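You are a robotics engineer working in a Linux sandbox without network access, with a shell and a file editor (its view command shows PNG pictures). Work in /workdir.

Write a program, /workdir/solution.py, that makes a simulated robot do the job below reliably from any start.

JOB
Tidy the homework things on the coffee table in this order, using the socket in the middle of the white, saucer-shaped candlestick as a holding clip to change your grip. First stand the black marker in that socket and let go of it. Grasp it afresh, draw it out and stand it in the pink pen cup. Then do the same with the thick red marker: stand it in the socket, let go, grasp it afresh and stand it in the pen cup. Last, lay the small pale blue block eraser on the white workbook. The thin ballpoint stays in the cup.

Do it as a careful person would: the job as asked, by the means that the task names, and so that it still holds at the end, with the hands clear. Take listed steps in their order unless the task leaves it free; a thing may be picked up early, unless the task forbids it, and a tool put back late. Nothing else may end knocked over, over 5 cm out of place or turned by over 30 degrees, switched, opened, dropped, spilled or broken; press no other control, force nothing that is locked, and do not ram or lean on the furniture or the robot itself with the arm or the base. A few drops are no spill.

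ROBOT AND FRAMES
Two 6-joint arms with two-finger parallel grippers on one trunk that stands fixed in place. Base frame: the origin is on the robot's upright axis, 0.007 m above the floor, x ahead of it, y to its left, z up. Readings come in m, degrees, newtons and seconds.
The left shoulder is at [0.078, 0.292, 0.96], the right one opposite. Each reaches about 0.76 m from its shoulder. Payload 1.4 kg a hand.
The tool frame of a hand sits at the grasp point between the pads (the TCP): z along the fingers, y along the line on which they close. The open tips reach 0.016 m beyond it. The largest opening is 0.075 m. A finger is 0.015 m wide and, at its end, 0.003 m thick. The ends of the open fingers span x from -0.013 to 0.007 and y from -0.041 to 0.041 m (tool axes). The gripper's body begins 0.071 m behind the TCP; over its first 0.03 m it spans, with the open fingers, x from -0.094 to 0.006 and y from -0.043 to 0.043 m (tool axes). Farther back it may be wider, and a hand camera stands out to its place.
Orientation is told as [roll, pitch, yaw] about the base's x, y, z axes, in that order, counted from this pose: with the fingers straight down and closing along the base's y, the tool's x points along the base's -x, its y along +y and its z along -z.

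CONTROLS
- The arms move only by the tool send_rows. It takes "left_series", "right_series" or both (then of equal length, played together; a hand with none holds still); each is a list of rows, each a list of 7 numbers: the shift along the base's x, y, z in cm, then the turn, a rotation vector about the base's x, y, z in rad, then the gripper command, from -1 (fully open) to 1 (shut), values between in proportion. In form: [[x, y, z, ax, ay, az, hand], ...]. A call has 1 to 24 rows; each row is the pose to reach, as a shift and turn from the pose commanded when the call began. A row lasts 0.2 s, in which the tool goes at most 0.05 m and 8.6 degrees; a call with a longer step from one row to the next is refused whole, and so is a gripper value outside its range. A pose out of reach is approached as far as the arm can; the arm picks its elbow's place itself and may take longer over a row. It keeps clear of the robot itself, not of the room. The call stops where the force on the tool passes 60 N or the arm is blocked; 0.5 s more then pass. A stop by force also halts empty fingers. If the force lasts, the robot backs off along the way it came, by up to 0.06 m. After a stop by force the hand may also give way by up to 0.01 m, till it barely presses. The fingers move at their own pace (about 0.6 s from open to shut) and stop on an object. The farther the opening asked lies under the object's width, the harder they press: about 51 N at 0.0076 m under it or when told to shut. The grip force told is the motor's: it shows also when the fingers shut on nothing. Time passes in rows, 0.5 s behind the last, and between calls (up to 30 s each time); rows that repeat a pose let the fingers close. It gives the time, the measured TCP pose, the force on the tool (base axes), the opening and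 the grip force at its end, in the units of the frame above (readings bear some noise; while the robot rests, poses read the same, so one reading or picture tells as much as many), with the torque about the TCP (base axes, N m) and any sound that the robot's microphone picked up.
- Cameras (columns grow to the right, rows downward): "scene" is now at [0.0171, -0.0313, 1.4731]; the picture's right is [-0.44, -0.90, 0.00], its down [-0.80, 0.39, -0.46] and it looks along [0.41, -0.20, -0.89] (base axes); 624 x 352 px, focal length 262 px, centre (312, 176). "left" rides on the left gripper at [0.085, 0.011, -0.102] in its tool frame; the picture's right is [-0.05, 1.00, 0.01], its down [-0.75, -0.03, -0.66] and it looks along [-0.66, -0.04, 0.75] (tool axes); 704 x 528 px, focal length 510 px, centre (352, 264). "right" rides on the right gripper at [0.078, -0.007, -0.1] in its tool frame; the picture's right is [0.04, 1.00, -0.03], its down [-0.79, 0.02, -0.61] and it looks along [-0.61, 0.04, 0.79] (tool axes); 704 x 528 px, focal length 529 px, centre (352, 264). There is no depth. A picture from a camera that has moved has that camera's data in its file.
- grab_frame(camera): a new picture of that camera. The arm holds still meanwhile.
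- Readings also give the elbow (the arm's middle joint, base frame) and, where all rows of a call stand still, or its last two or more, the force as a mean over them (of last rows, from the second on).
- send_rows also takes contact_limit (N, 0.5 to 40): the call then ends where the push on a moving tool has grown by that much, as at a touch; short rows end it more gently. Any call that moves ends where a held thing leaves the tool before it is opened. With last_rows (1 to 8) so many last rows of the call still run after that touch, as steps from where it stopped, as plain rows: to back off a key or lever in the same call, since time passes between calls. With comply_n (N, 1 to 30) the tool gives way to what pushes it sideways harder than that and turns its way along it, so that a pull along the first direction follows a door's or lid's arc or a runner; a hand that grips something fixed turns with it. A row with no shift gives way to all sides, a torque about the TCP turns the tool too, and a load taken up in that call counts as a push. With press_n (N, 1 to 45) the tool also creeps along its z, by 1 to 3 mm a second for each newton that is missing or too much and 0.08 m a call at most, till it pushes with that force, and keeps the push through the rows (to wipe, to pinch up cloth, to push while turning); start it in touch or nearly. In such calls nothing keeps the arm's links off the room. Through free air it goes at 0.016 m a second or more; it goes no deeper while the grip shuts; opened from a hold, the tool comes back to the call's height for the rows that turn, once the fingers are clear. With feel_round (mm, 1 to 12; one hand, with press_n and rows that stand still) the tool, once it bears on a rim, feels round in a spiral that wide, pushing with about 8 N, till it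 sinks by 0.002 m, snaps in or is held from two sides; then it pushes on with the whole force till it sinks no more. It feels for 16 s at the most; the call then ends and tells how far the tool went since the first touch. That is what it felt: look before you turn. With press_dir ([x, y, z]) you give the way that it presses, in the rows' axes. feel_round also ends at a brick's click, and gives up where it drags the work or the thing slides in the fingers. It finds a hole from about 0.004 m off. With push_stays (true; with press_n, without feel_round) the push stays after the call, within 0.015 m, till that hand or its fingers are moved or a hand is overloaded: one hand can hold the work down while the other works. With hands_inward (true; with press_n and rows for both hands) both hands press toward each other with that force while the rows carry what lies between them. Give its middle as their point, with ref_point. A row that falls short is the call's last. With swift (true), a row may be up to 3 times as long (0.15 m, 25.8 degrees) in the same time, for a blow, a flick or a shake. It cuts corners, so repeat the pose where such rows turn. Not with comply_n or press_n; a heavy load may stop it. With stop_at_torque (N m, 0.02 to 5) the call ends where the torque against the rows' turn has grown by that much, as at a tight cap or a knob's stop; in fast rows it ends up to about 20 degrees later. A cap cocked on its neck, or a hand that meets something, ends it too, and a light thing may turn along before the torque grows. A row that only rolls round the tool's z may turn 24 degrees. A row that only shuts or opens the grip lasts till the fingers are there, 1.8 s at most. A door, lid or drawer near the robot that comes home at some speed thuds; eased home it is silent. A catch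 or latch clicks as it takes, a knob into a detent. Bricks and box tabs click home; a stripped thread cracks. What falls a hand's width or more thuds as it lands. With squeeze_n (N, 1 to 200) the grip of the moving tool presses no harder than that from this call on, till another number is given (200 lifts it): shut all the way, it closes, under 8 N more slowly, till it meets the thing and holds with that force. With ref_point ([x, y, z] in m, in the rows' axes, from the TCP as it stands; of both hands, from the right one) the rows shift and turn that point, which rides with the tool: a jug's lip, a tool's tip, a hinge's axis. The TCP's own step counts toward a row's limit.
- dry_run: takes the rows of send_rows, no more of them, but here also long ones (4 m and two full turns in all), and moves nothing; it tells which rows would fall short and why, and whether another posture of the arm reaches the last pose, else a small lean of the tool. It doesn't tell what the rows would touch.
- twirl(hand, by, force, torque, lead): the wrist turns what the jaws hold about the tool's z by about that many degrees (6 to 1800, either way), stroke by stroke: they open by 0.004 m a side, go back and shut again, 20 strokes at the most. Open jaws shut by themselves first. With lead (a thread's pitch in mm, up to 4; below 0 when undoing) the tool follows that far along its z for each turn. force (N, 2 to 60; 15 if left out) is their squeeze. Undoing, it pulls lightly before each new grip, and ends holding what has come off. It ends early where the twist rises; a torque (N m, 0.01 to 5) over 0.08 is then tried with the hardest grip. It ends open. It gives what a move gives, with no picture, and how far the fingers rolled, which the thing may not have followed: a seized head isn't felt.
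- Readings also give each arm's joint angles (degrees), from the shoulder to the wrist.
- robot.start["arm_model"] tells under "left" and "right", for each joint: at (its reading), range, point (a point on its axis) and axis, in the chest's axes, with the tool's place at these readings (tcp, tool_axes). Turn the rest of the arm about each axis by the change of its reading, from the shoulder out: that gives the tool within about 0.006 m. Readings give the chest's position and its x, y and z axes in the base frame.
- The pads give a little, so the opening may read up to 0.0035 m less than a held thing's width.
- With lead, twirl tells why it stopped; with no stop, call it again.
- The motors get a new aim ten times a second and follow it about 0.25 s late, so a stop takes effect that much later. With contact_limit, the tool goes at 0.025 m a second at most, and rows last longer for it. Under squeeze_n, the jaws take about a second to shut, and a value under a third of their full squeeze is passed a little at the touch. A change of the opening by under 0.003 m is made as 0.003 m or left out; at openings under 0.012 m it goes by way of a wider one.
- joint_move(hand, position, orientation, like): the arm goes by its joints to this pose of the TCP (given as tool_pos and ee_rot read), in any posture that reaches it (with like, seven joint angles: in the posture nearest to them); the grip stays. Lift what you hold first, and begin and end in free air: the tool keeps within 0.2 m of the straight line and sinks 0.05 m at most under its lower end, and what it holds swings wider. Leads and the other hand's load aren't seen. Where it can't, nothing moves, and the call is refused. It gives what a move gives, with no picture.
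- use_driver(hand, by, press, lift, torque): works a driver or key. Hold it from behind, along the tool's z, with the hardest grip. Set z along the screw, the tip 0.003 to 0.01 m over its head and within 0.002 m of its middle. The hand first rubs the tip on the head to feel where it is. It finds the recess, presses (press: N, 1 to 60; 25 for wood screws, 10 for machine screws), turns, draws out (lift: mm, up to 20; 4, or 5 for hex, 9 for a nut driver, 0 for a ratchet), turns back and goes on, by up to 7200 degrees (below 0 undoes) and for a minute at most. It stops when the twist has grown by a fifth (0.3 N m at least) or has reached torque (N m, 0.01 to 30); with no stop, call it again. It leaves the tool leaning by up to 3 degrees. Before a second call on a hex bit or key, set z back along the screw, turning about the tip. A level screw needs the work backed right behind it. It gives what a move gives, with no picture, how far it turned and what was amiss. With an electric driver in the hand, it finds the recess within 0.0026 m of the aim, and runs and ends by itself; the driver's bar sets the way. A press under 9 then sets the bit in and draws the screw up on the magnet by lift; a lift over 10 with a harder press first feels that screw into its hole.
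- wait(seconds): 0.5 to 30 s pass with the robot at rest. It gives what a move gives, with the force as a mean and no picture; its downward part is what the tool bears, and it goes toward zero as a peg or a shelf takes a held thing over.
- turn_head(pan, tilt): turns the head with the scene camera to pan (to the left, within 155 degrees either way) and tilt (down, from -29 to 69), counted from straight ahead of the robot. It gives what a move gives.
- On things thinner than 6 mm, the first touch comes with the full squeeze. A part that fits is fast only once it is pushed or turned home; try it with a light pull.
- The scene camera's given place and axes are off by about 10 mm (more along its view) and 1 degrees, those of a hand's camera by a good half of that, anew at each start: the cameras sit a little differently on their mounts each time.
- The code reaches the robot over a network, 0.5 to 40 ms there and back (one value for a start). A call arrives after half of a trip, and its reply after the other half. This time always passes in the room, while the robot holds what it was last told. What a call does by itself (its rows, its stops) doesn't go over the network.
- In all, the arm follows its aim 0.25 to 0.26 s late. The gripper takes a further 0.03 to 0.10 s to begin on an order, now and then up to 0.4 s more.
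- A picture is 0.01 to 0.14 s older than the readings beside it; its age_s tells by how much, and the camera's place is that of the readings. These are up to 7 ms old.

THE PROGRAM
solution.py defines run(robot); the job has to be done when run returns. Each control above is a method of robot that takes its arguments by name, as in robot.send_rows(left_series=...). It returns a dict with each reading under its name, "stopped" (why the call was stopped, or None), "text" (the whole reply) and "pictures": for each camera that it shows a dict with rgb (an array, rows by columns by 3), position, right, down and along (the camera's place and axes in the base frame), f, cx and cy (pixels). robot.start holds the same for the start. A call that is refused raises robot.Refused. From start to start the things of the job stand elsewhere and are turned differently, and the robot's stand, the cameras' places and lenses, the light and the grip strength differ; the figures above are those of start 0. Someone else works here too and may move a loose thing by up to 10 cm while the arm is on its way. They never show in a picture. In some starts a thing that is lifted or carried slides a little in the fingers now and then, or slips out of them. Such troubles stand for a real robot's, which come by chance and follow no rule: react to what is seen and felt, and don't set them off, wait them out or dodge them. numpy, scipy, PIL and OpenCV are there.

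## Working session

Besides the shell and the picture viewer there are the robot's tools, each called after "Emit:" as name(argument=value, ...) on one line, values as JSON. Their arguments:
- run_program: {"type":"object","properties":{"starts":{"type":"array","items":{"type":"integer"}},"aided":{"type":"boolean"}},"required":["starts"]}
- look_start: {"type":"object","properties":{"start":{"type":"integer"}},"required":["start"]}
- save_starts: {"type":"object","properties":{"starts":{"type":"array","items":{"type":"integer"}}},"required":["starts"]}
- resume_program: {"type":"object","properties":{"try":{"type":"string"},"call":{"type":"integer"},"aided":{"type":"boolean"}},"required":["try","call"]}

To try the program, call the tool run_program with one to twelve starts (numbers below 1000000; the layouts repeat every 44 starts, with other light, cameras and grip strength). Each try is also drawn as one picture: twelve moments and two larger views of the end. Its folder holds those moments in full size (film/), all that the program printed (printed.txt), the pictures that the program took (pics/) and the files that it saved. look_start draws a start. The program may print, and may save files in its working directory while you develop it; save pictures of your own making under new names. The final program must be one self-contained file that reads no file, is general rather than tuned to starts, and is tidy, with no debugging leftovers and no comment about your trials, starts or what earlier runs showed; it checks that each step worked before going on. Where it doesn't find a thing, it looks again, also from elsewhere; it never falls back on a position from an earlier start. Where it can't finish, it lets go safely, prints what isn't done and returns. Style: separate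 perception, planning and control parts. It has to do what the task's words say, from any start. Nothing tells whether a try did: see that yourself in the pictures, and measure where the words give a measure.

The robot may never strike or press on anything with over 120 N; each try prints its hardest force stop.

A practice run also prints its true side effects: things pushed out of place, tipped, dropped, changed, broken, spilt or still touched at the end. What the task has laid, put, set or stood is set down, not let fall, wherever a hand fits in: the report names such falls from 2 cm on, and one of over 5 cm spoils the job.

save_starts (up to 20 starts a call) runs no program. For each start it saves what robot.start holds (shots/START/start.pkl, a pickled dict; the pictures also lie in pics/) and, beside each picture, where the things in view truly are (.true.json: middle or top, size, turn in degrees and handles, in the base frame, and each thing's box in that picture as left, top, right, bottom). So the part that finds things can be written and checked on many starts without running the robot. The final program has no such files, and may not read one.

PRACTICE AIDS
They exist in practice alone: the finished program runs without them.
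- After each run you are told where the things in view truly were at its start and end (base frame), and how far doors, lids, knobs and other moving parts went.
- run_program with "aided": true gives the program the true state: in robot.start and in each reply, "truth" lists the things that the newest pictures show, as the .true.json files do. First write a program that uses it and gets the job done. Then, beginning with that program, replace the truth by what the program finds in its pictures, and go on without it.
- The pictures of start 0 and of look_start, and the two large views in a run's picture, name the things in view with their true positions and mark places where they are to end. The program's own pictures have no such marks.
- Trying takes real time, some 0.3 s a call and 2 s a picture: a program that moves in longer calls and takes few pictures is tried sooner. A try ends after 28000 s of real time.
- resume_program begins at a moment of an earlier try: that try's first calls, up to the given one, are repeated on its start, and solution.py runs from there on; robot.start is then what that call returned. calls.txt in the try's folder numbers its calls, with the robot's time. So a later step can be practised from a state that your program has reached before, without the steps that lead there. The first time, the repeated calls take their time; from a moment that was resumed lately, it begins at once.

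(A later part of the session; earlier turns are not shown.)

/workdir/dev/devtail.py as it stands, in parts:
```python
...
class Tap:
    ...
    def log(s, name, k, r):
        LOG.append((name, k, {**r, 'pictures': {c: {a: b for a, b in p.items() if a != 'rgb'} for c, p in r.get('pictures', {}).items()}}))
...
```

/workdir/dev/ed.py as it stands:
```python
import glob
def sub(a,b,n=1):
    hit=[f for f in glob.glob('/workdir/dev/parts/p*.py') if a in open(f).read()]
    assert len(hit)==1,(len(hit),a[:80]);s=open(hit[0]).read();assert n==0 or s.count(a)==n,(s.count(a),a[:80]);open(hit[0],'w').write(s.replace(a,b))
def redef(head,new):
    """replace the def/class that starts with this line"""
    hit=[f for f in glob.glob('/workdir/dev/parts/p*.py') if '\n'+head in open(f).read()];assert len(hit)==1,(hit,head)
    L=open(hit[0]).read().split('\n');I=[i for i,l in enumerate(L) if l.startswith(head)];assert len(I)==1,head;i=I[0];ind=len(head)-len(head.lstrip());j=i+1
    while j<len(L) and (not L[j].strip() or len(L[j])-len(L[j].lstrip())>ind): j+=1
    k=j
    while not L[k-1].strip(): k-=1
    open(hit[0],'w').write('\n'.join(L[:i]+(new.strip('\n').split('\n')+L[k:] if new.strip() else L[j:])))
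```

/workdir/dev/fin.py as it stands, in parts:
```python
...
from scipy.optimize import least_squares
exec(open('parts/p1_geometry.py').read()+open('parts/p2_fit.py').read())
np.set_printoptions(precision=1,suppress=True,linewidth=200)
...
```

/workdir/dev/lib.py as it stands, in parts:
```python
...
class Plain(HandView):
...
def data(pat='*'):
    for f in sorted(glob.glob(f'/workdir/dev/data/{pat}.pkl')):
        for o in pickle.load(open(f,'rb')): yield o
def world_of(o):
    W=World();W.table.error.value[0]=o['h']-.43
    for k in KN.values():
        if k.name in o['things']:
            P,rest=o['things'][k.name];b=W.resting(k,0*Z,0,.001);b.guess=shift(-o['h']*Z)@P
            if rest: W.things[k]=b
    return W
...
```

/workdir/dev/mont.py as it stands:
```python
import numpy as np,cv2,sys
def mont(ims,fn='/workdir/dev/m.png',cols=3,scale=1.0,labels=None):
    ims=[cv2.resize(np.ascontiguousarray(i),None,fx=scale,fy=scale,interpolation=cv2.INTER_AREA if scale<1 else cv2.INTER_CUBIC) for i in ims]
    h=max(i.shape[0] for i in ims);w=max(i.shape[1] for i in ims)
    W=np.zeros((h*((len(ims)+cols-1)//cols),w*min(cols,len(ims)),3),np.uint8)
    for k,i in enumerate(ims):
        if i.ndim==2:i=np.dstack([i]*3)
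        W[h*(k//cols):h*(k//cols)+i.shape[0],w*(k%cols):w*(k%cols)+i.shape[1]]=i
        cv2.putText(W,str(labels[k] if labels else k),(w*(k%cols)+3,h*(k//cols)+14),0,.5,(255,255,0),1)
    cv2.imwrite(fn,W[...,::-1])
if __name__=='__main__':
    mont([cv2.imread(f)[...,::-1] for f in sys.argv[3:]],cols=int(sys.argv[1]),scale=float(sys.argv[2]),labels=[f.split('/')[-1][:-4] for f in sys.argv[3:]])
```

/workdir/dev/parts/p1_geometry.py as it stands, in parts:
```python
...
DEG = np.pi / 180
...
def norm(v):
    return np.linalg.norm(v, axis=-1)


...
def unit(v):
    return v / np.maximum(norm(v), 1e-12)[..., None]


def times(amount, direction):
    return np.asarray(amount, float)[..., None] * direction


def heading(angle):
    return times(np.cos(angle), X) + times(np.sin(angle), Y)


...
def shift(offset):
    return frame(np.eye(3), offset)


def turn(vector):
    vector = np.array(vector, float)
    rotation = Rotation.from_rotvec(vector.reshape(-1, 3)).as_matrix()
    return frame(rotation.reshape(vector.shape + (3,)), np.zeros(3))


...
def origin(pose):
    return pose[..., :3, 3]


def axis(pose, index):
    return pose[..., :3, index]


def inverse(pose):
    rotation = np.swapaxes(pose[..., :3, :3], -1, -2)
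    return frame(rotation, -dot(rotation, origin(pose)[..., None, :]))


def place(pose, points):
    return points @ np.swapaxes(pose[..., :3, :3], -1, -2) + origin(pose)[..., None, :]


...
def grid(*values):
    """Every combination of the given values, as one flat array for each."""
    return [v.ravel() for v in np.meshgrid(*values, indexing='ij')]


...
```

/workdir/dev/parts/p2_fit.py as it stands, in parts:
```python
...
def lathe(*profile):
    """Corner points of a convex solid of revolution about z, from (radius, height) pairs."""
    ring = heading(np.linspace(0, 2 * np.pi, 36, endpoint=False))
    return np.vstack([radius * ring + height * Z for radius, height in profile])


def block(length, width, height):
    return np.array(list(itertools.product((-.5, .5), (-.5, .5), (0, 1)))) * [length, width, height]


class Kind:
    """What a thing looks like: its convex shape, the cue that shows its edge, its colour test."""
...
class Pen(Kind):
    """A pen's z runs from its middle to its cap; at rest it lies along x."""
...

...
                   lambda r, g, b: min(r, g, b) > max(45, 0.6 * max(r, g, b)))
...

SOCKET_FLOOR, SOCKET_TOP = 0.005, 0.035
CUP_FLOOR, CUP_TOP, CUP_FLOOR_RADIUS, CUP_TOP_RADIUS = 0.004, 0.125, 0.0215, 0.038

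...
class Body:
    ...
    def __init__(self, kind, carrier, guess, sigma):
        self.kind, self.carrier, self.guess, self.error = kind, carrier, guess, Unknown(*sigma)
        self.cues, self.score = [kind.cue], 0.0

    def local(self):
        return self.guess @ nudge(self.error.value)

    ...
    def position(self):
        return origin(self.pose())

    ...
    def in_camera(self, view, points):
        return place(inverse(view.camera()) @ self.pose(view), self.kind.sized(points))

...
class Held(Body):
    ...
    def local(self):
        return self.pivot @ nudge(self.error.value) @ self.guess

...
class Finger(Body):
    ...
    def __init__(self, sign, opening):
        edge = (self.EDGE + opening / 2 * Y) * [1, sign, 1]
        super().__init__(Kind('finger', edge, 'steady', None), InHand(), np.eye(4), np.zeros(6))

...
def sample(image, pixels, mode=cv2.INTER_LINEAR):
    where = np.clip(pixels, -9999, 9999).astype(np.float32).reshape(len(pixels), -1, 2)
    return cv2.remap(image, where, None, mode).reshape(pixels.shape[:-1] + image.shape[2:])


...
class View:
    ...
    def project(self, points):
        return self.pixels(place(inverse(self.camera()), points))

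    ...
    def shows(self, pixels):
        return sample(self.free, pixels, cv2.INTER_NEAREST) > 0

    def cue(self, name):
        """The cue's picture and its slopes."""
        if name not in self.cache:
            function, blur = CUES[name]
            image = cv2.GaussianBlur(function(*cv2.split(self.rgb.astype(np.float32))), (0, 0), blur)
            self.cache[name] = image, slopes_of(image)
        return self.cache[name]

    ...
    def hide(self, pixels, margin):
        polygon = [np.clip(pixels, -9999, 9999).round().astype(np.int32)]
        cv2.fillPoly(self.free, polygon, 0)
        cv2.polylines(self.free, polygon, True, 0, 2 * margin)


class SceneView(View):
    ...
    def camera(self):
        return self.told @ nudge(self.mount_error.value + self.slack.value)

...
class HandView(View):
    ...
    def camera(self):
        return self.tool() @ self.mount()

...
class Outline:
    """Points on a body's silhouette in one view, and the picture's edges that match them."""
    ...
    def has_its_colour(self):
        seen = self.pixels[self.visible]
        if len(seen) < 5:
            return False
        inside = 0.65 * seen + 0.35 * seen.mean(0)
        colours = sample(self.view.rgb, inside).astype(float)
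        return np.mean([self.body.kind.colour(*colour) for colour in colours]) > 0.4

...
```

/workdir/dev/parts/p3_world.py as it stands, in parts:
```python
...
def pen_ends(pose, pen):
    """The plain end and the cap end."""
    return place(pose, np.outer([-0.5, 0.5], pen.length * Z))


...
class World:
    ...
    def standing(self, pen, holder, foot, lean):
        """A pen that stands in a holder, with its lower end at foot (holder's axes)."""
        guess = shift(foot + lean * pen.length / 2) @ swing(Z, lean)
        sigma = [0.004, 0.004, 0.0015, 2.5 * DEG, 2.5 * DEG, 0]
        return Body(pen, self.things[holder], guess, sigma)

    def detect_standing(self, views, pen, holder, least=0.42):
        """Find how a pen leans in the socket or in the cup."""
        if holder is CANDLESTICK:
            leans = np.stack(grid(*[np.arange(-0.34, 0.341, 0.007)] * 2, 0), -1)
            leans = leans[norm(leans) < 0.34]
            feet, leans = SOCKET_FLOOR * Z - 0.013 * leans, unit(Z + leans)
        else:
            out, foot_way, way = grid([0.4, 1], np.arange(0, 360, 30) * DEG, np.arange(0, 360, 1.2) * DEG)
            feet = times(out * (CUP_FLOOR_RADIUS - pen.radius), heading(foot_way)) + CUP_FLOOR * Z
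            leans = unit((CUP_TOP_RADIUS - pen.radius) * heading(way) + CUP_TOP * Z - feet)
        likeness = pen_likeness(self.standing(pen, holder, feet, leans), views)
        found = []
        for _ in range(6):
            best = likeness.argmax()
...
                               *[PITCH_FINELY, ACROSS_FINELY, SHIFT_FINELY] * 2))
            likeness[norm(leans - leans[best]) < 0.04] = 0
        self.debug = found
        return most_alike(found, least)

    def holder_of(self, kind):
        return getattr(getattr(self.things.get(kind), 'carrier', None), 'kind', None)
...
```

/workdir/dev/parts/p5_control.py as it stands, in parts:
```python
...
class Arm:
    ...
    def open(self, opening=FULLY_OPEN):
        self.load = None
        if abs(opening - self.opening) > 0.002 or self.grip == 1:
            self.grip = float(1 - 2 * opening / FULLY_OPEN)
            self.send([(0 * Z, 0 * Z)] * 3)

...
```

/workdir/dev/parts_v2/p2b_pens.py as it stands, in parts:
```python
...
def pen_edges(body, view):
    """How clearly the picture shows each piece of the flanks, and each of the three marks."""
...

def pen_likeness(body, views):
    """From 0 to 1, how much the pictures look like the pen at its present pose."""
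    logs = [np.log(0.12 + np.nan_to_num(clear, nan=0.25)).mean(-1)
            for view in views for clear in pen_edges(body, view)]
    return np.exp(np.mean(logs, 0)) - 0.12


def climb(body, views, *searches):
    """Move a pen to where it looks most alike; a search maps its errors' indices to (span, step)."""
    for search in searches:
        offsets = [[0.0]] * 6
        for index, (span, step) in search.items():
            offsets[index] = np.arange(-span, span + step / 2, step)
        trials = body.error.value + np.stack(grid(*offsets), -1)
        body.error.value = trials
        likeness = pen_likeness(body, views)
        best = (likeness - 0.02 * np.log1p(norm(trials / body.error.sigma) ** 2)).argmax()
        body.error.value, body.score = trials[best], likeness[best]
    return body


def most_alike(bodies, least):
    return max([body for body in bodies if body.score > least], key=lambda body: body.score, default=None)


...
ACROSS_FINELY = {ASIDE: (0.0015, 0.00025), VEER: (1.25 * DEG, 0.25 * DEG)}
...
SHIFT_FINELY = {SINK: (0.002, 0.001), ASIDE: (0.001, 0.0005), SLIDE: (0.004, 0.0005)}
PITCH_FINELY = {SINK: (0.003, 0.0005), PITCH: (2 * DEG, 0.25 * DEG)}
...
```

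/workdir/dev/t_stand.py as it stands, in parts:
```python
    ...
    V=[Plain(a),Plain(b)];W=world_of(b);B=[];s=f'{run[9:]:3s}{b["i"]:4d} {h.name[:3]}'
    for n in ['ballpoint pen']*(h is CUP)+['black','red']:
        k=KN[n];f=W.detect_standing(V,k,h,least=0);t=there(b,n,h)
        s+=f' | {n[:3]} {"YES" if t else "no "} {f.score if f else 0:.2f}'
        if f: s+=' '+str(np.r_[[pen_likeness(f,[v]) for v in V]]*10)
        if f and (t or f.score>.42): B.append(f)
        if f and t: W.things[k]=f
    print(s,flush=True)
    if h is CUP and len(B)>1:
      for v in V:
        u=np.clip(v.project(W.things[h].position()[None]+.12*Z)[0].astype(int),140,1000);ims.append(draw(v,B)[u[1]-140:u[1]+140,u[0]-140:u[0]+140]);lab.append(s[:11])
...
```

View /workdir/dev/m.png

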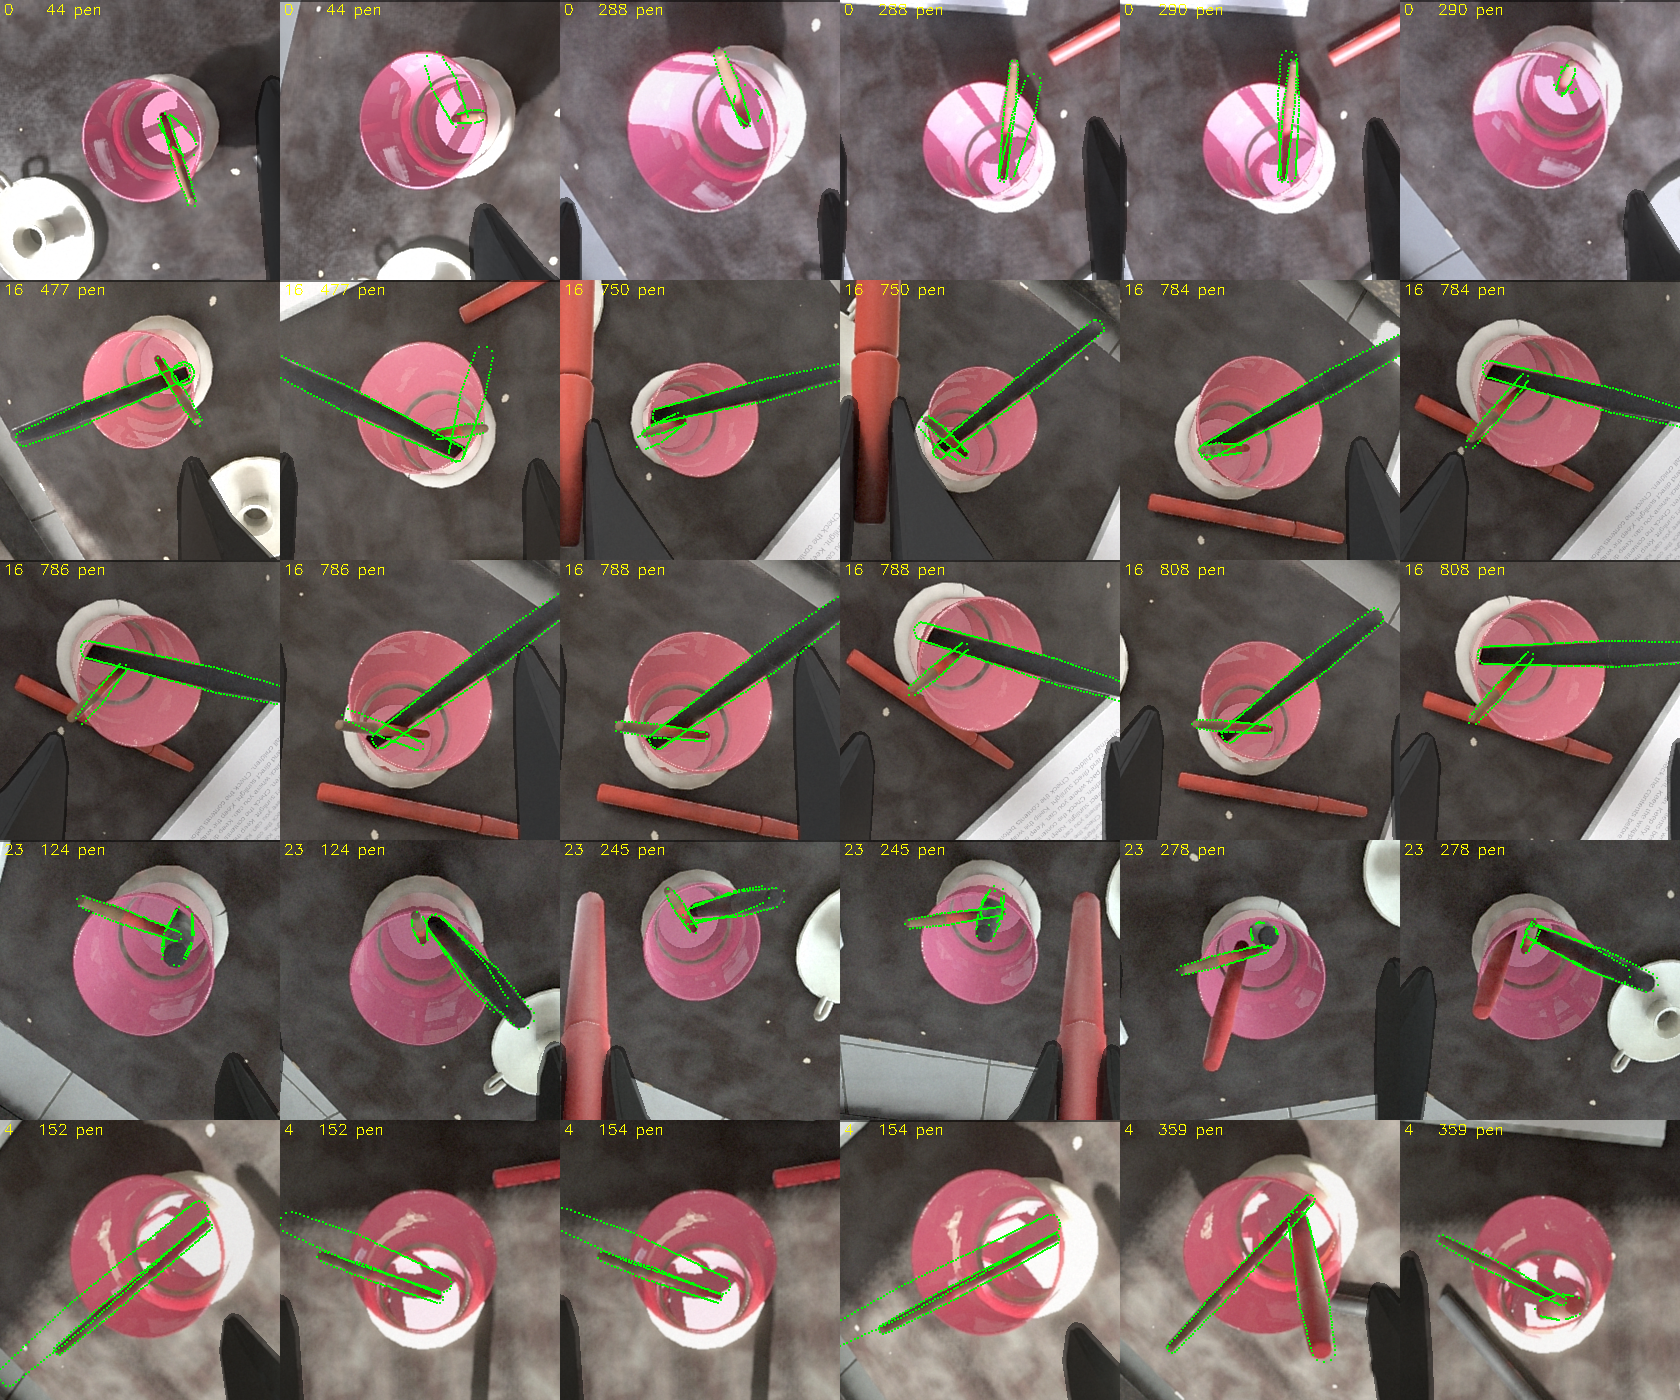

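```bash
cd /workdir/dev && cat > e5.py <<'EOF'
from ed import *
s=open('parts/p2_fit.py').read();i=s.index("CANDLESTICK = Kind(");j=s.index("SOCKET_FLOOR, SOCKET_TOP")
s=s[:i]+'''def whitish(r, g, b):
    return np.min([r, g, b], 0) > np.maximum(45, 0.6 * np.max([r, g, b], 0))


def reddish(r, g, b):
    return r > 1.15 * g + 10


def pale_blue(r, g, b):
    return (b > 50) & (b > 0.98 * r) & (g > 0.98 * r)


def greyish(r, g, b):
    return (r < 1.15 * g + 8) & (b < 1.4 * g + 8)


def any_colour(r, g, b):
    return r >= 0


CANDLESTICK = Kind('candlestick', lathe((0.0584, 0.009)), 'white', whitish)
SOCKET = Kind('socket', place(shift(0.033 * Z) @ turn(-0.19 * Y), lathe((0.011, 0))), 'dark', any_colour)
CUP = Kind('pen cup', lathe((0.0355, 0.0515), (0.0431, 0.125)), 'red', reddish)
WORKBOOK = Kind('workbook', block(0.297, 0.21, 0.014), 'white', whitish, (0.01, 0.01, 0.01), 1.5)
ERASER = Kind('eraser', block(0.060, 0.0225, 0.026), 'blue', pale_blue, (0.06, 0.07, 0.07), 6)
BLACK = Pen('black marker', 0.215, 0.0075, 'bluish', greyish)
RED = Pen('red marker', 0.185, 0.0075, 'red', reddish)
BALLPOINT = Pen('ballpoint', 0.175, 0.004, 'dark', any_colour)

'''+s[j:];open('parts/p2_fit.py','w').write(s)
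sub("return np.mean([self.body.kind.colour(*colour) for colour in colours]) > 0.4","return self.body.kind.colour(*colours.T).mean() > 0.4")
sub("Kind('finger', edge, 'steady', None)","Kind('finger', edge, 'steady', any_colour)")
redef('def pen_likeness(','''
def pen_likeness(body, views):
    """From 0 to 1, how much the pictures look like the pen; views from its end count less."""
    total = weight = 0
    for view in views:
        pose = inverse(view.camera()) @ body.pose(view)
        broadside = np.clip(5 * norm(np.cross(unit(origin(pose)), axis(pose, 2))) - 0.4, 0, 1)
        for clear in pen_edges(body, view):
            total = total + broadside * np.log((0.12 + np.nan_to_num(clear, nan=0.25)) / 0.37).mean(-1)
            weight = weight + broadside
    return 0.37 * np.exp(total / np.maximum(weight, 1.5 * len(views))) - 0.12


def cap_colour(body, views):
    """The share of the pen's upper part that has its colour, in the view where that is least."""
    spine = np.outer(np.linspace(0.15, 0.47, 9) * body.kind.length, Z)
    shares = []
    for view in views:
        pixels = view.pixels(body.in_camera(view, spine))
        coloured = body.kind.colour(*np.moveaxis(sample(view.rgb, pixels).astype(float), -1, 0))
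        shares.append(np.where(view.shows(pixels), coloured, 0.6).mean(-1))
    return np.min(shares, 0)
''')
redef('    def detect_standing(','''
    def detect_standing(self, views, pen, holder, least=0.42):
        """Find how a pen leans in the socket or in the cup."""
        if holder is CANDLESTICK:
            leans = np.stack(grid(*[np.arange(-0.34, 0.341, 0.007)] * 2, 0), -1)
            leans = leans[norm(leans) < 0.34]
            feet, leans = SOCKET_FLOOR * Z - 0.013 * leans, unit(Z + leans)
        else:
            out, foot_way, way = grid([0.4, 1], np.arange(0, 360, 24) * DEG, np.arange(0, 360, 1.2) * DEG)
            feet = times(out * (CUP_FLOOR_RADIUS - pen.radius), heading(foot_way)) + CUP_FLOOR * Z
            leans = unit((CUP_TOP_RADIUS - pen.radius) * heading(way) + CUP_TOP * Z - feet)
        trials = self.standing(pen, holder, feet, leans)
        likeness = pen_likeness(trials, views) * (cap_colour(trials, views) > 0.3)
        found = []
        for _ in range(6):
            best = likeness.argmax()
            found.append(climb(self.standing(pen, holder, feet[best], leans[best]), views,
                               *[PITCH_FINELY, ACROSS_FINELY, SHIFT_FINELY] * 2))
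            likeness[norm(leans - leans[best]) < 0.04] = 0
        return most_alike([body for body in found if cap_colour(body, views) > 0.3], least)
''')
EOF
python3 e5.py; python3 - <<'EOF'
s=open('/workdir/dev/t_stand.py').read()
s=s.replace("['ballpoint pen']*(h is CUP)+['black','red']","['black','red']+['ballpoint pen']*(h is CUP)")
s=s.replace("        if f and t: W.things[k]=f\n","""        if f and t:
            W.things[k]=f;e=pen_ends(f.local(),k);s+=' r %.0f %.0f z %.0f'%(norm(e[0,:2])*1e3,norm((e[0]+(e[1]-e[0])*((.125 if h is CUP else .033)-e[0,2])/(e[1]-e[0])[2])[:2])*1e3,e[0,2]*1e3)
            if h is CUP: [v.hide(Outline(f,v).pixels,2) for v in V]
""").replace("        if f: s+=' '+str(np.r_[[pen_likeness(f,[v]) for v in V]]*10)\n","").replace("    print(s,flush=True)","    if B: print(s,flush=True)")
open('/workdir/dev/t_stand.py','w').write(s)
EOF
export OMP_NUM_THREADS=1; time python3 t_stand.py '012*'
```

```text
0    44 pen | bla no  0.30 | red no  0.41 | bal YES 0.57 r 11 35 z 4
0   288 pen | bla no  0.36 | red no  0.39 | bal YES 0.59 r 13 34 z 3
0   290 pen | bla no  0.36 | red no  0.41 | bal YES 0.46 r 11 34 z 5
16   45 pen | bla no  0.32 | red no  0.33 | bal YES 0.74 r 13 36 z 2
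16  434 can | bla YES 0.65 r 4 4 z 1 | red no  0.00
16  477 pen | bla YES 0.45 r 12 33 z 3 | red no  0.37 | bal YES 0.63 r 15 34 z 4
16  726 can | bla no  0.38 | red YES 0.68 r 3 4 z 3
16  750 pen | bla YES 0.58 r 14 34 z 3 | red no  0.33 | bal YES 0.64 r 15 36 z 2
16  784 pen | bla YES 0.57 r 12 35 z 1 | red no  0.32 | bal YES 0.38 r 19 33 z 5
16  786 pen | bla YES 0.57 r 15 35 z 3 | red no  0.36 | bal YES 0.39 r 19 33 z 3
16  788 pen | bla YES 0.59 r 17 33 z 4 | red no  0.33 | bal YES 0.46 r 22 32 z 6
16  808 pen | bla YES 0.59 r 15 34 z 2 | red no  0.35 | bal YES 0.50 r 22 34 z 6
2    50 pen | bla no  0.37 | red no  0.31 | bal YES 0.64 r 9 36 z 3
23   29 pen | bla no  0.39 | red no  0.35 | bal YES 0.79 r 10 35 z 5
23   81 can | bla YES 0.54 r 5 5 z 4 | red no  0.00
23  124 pen | bla YES 0.54 r 10 32 z 2 | red no  0.31 | bal YES 0.47 r 8 35 z 5
23  222 can | bla no  0.43 | red YES 0.65 r 4 5 z 2
23  245 pen | bla YES 0.47 r 10 32 z 5 | red no  0.32 | bal YES 0.66 r 11 35 z 5
23  278 pen | bla YES 0.47 r 7 32 z 3 | red YES 0.55 r 13 33 z 4 | bal YES 0.43 r 12 34 z 6
4    47 pen | bla no  0.36 | red no  0.35 | bal YES 0.78 r 13 38 z 2
4   150 pen | bla no  0.40 | red no  0.35 | bal YES 0.75 r 14 38 z 2
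4   152 pen | bla no  0.36 | red no  0.37 | bal YES 0.67 r 14 36 z 3
4   154 pen | bla no  0.38 | red no  0.39 | bal YES 0.67 r 15 36 z 3
4   310 can | bla no  0.38 | red YES 0.43 r 2 2 z 6
4   316 can | bla no  0.36 | red YES 0.53 r 2 2 z 5
4   359 pen | bla no  0.32 | red YES 0.47 r 12 32 z 3 | bal YES 0.58 r 15 39 z 2
5    45 pen | bla no  0.29 | red no  0.32 | bal YES 0.78 r 12 34 z 5
5    99 can | bla YES 0.58 r 5 5 z 5 | red no  0.00
5   141 pen | bla YES 0.36 r 13 31 z 3 | red no  0.31 | bal YES 0.38 r 7 36 z 3
5   193 can | bla no  0.40 | red YES 0.67 r 2 2 z 5
5   235 pen | bla YES 0.49 r 13 34 z 3 | red YES 0.52 r 7 32 z 4 | bal YES 0.44 r 17 34 z 4
real	1m42.887s
user	1m46.152s
sys	0m1.138s
```

View /workdir/dev/m.png

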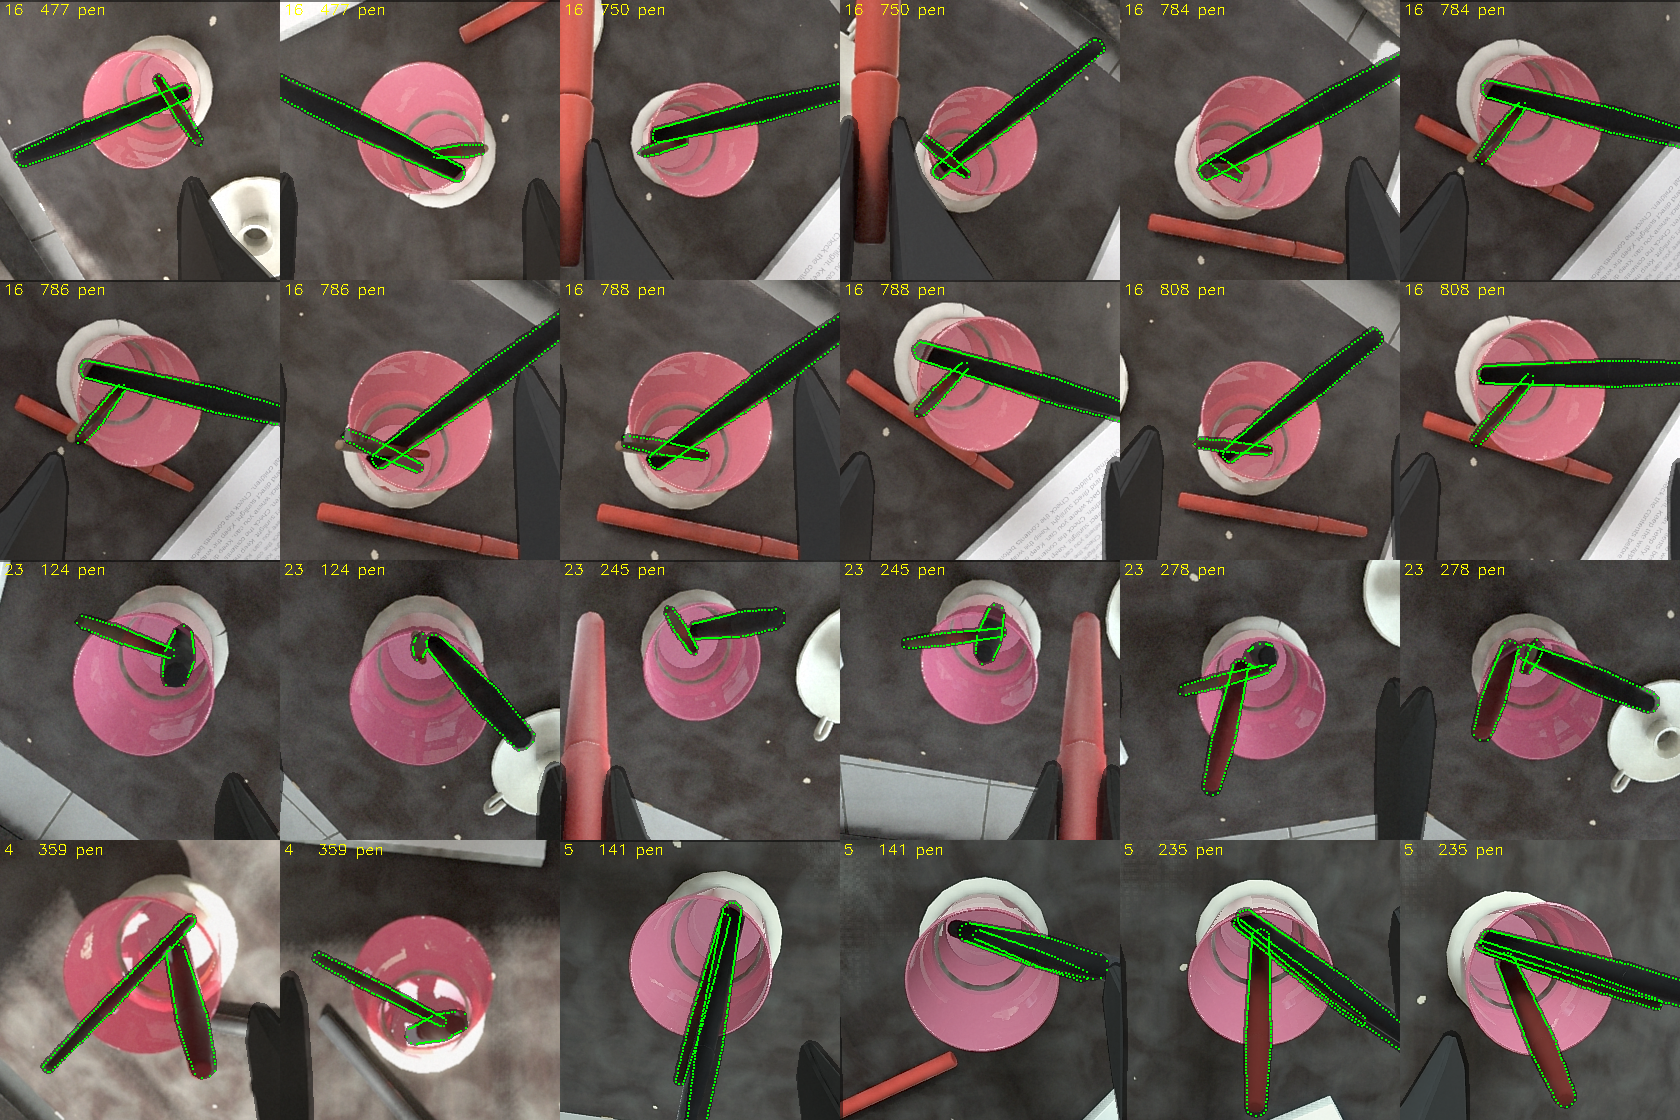

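```bash
cd /workdir/dev && cat > e6.py <<'EOF'
from ed import *
sub("0.004, 0.125, 0.0215, 0.038","0.004, 0.125, 0.0215, 0.040")
redef('def pen_likeness(','''
def pen_likeness(body, views):
    """From 0 to 1, how much the pictures look like the pen; views from its end count less."""
    total = weight = 0
    for view in views:
        pose = inverse(view.camera()) @ body.pose(view)
        broadside = np.clip(6 * norm(np.cross(unit(origin(pose)), axis(pose, 2))) - 0.3, 0, 1)
        flanks, marks = (np.log((0.12 + np.nan_to_num(clear, nan=0.25)) / 0.37).mean(-1)
                         for clear in pen_edges(body, view))
        total = total + broadside * (flanks + body.mark_share * (marks - flanks))
        weight = weight + broadside
    return 0.37 * np.exp(total / np.maximum(weight, 0.6 * len(views))) - 0.12
''')
sub("self.cues, self.score = [kind.cue], 0.0","self.cues, self.score = [kind.cue], 0.0\n        self.mark_share = 0.15 if isinstance(carrier, Body) else 0.5")
EOF
python3 e6.py; export OMP_NUM_THREADS=1; time python3 t_stand.py '012*'
```

```text
0    44 pen | bla no  0.25 | red no  0.44 | bal YES 0.77 r 10 37 z 1
0   288 pen | bla no  0.30 | red no  0.46 | bal YES 0.70 r 13 35 z 1
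0   290 pen | bla no  0.27 | red no  0.43 | bal YES 0.69 r 10 34 z 5
16   45 pen | bla no  0.27 | red no  0.32 | bal YES 0.74 r 12 34 z 6
16  434 can | bla YES 0.67 r 4 4 z 1 | red no  0.00
16  477 pen | bla YES 0.67 r 14 34 z 4 | red no  0.34 | bal YES 0.61 r 16 34 z 3
16  726 can | bla no  0.39 | red YES 0.78 r 3 4 z 3
16  750 pen | bla YES 0.70 r 14 33 z 4 | red no  0.35 | bal YES 0.64 r 13 35 z 6
16  784 pen | bla YES 0.67 r 13 36 z 2 | red no  0.33 | bal YES 0.54 r 21 36 z 5
16  786 pen | bla YES 0.66 r 17 34 z 4 | red no  0.29 | bal YES 0.57 r 23 36 z 4
16  788 pen | bla YES 0.69 r 16 32 z 5 | red no  0.30 | bal YES 0.57 r 23 36 z 7
16  808 pen | bla YES 0.69 r 16 33 z 5 | red no  0.31 | bal YES 0.58 r 22 36 z 6
2    50 pen | bla no  0.33 | red no  0.33 | bal YES 0.68 r 9 36 z 3
23   29 pen | bla no  0.32 | red no  0.30 | bal YES 0.81 r 9 35 z 4
23   81 can | bla YES 0.72 r 6 5 z 5 | red no  0.00
23  124 pen | bla YES 0.74 r 10 33 z 2 | red no  0.46 | bal YES 0.62 r 10 35 z 5
23  222 can | bla no  0.63 | red YES 0.76 r 4 5 z 2
23  245 pen | bla YES 0.61 r 10 32 z 5 | red no  0.39 | bal YES 0.62 r 11 35 z 5
23  278 pen | bla YES 0.64 r 14 33 z 4 | red YES 0.70 r 12 34 z 2 | bal YES 0.51 r 12 36 z 1
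4    47 pen | bla no  0.34 | red no  0.36 | bal YES 0.79 r 15 37 z 3
4   150 pen | bla no  0.37 | red no  0.32 | bal YES 0.75 r 15 38 z 2
4   152 pen | bla no  0.47 | red no  0.35 | bal YES 0.63 r 12 37 z 3
4   154 pen | bla no  0.37 | red no  0.39 | bal YES 0.64 r 16 36 z 3
4   310 can | bla no  0.43 | red YES 0.53 r 3 2 z 5
4   316 can | bla no  0.30 | red YES 0.61 r 2 2 z 4
4   359 pen | bla no  0.38 | red YES 0.61 r 5 32 z 4 | bal YES 0.68 r 12 38 z 1
5    45 pen | bla no  0.26 | red no  0.30 | bal YES 0.80 r 14 36 z 3
5    99 can | bla YES 0.66 r 5 5 z 6 | red no  0.00
5   141 pen | bla YES 0.69 r 17 33 z 6 | red no  0.37 | bal YES 0.39 r 16 32 z 5
5   193 can | bla no  0.48 | red YES 0.74 r 3 2 z 5
5   235 pen | bla YES 0.67 r 15 35 z 4 | red YES 0.75 r 10 32 z 5 | bal YES 0.45 r 20 37 z 5
real	1m44.889s
user	1m48.385s
sys	0m1.024s
```

```bash
cd /workdir/dev && cat > t_ew.py <<'EOF'
from lib import *
ims=[];lab=[]
for o in data('012*'):
    W=world_of(o)
    if ERASER not in W.things or W.things[ERASER].position()[2]<o['h']+.008: continue
    v=Plain(o);u=np.clip(v.project(W.things[ERASER].position()[None])[0].astype(int),110,1000);w=np.s_[u[1]-110:u[1]+110,u[0]-110:u[0]+110]
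    c=v.cue('bluish')[0][w];ims+=[v.rgb[w],np.clip(128+6*(c-np.median(c)),0,255).astype(np.uint8)];lab+=[o['run'],o['i']]
mont(ims,cols=8,labels=lab)
EOF
python3 t_ew.py
```

```text
(no output)
```

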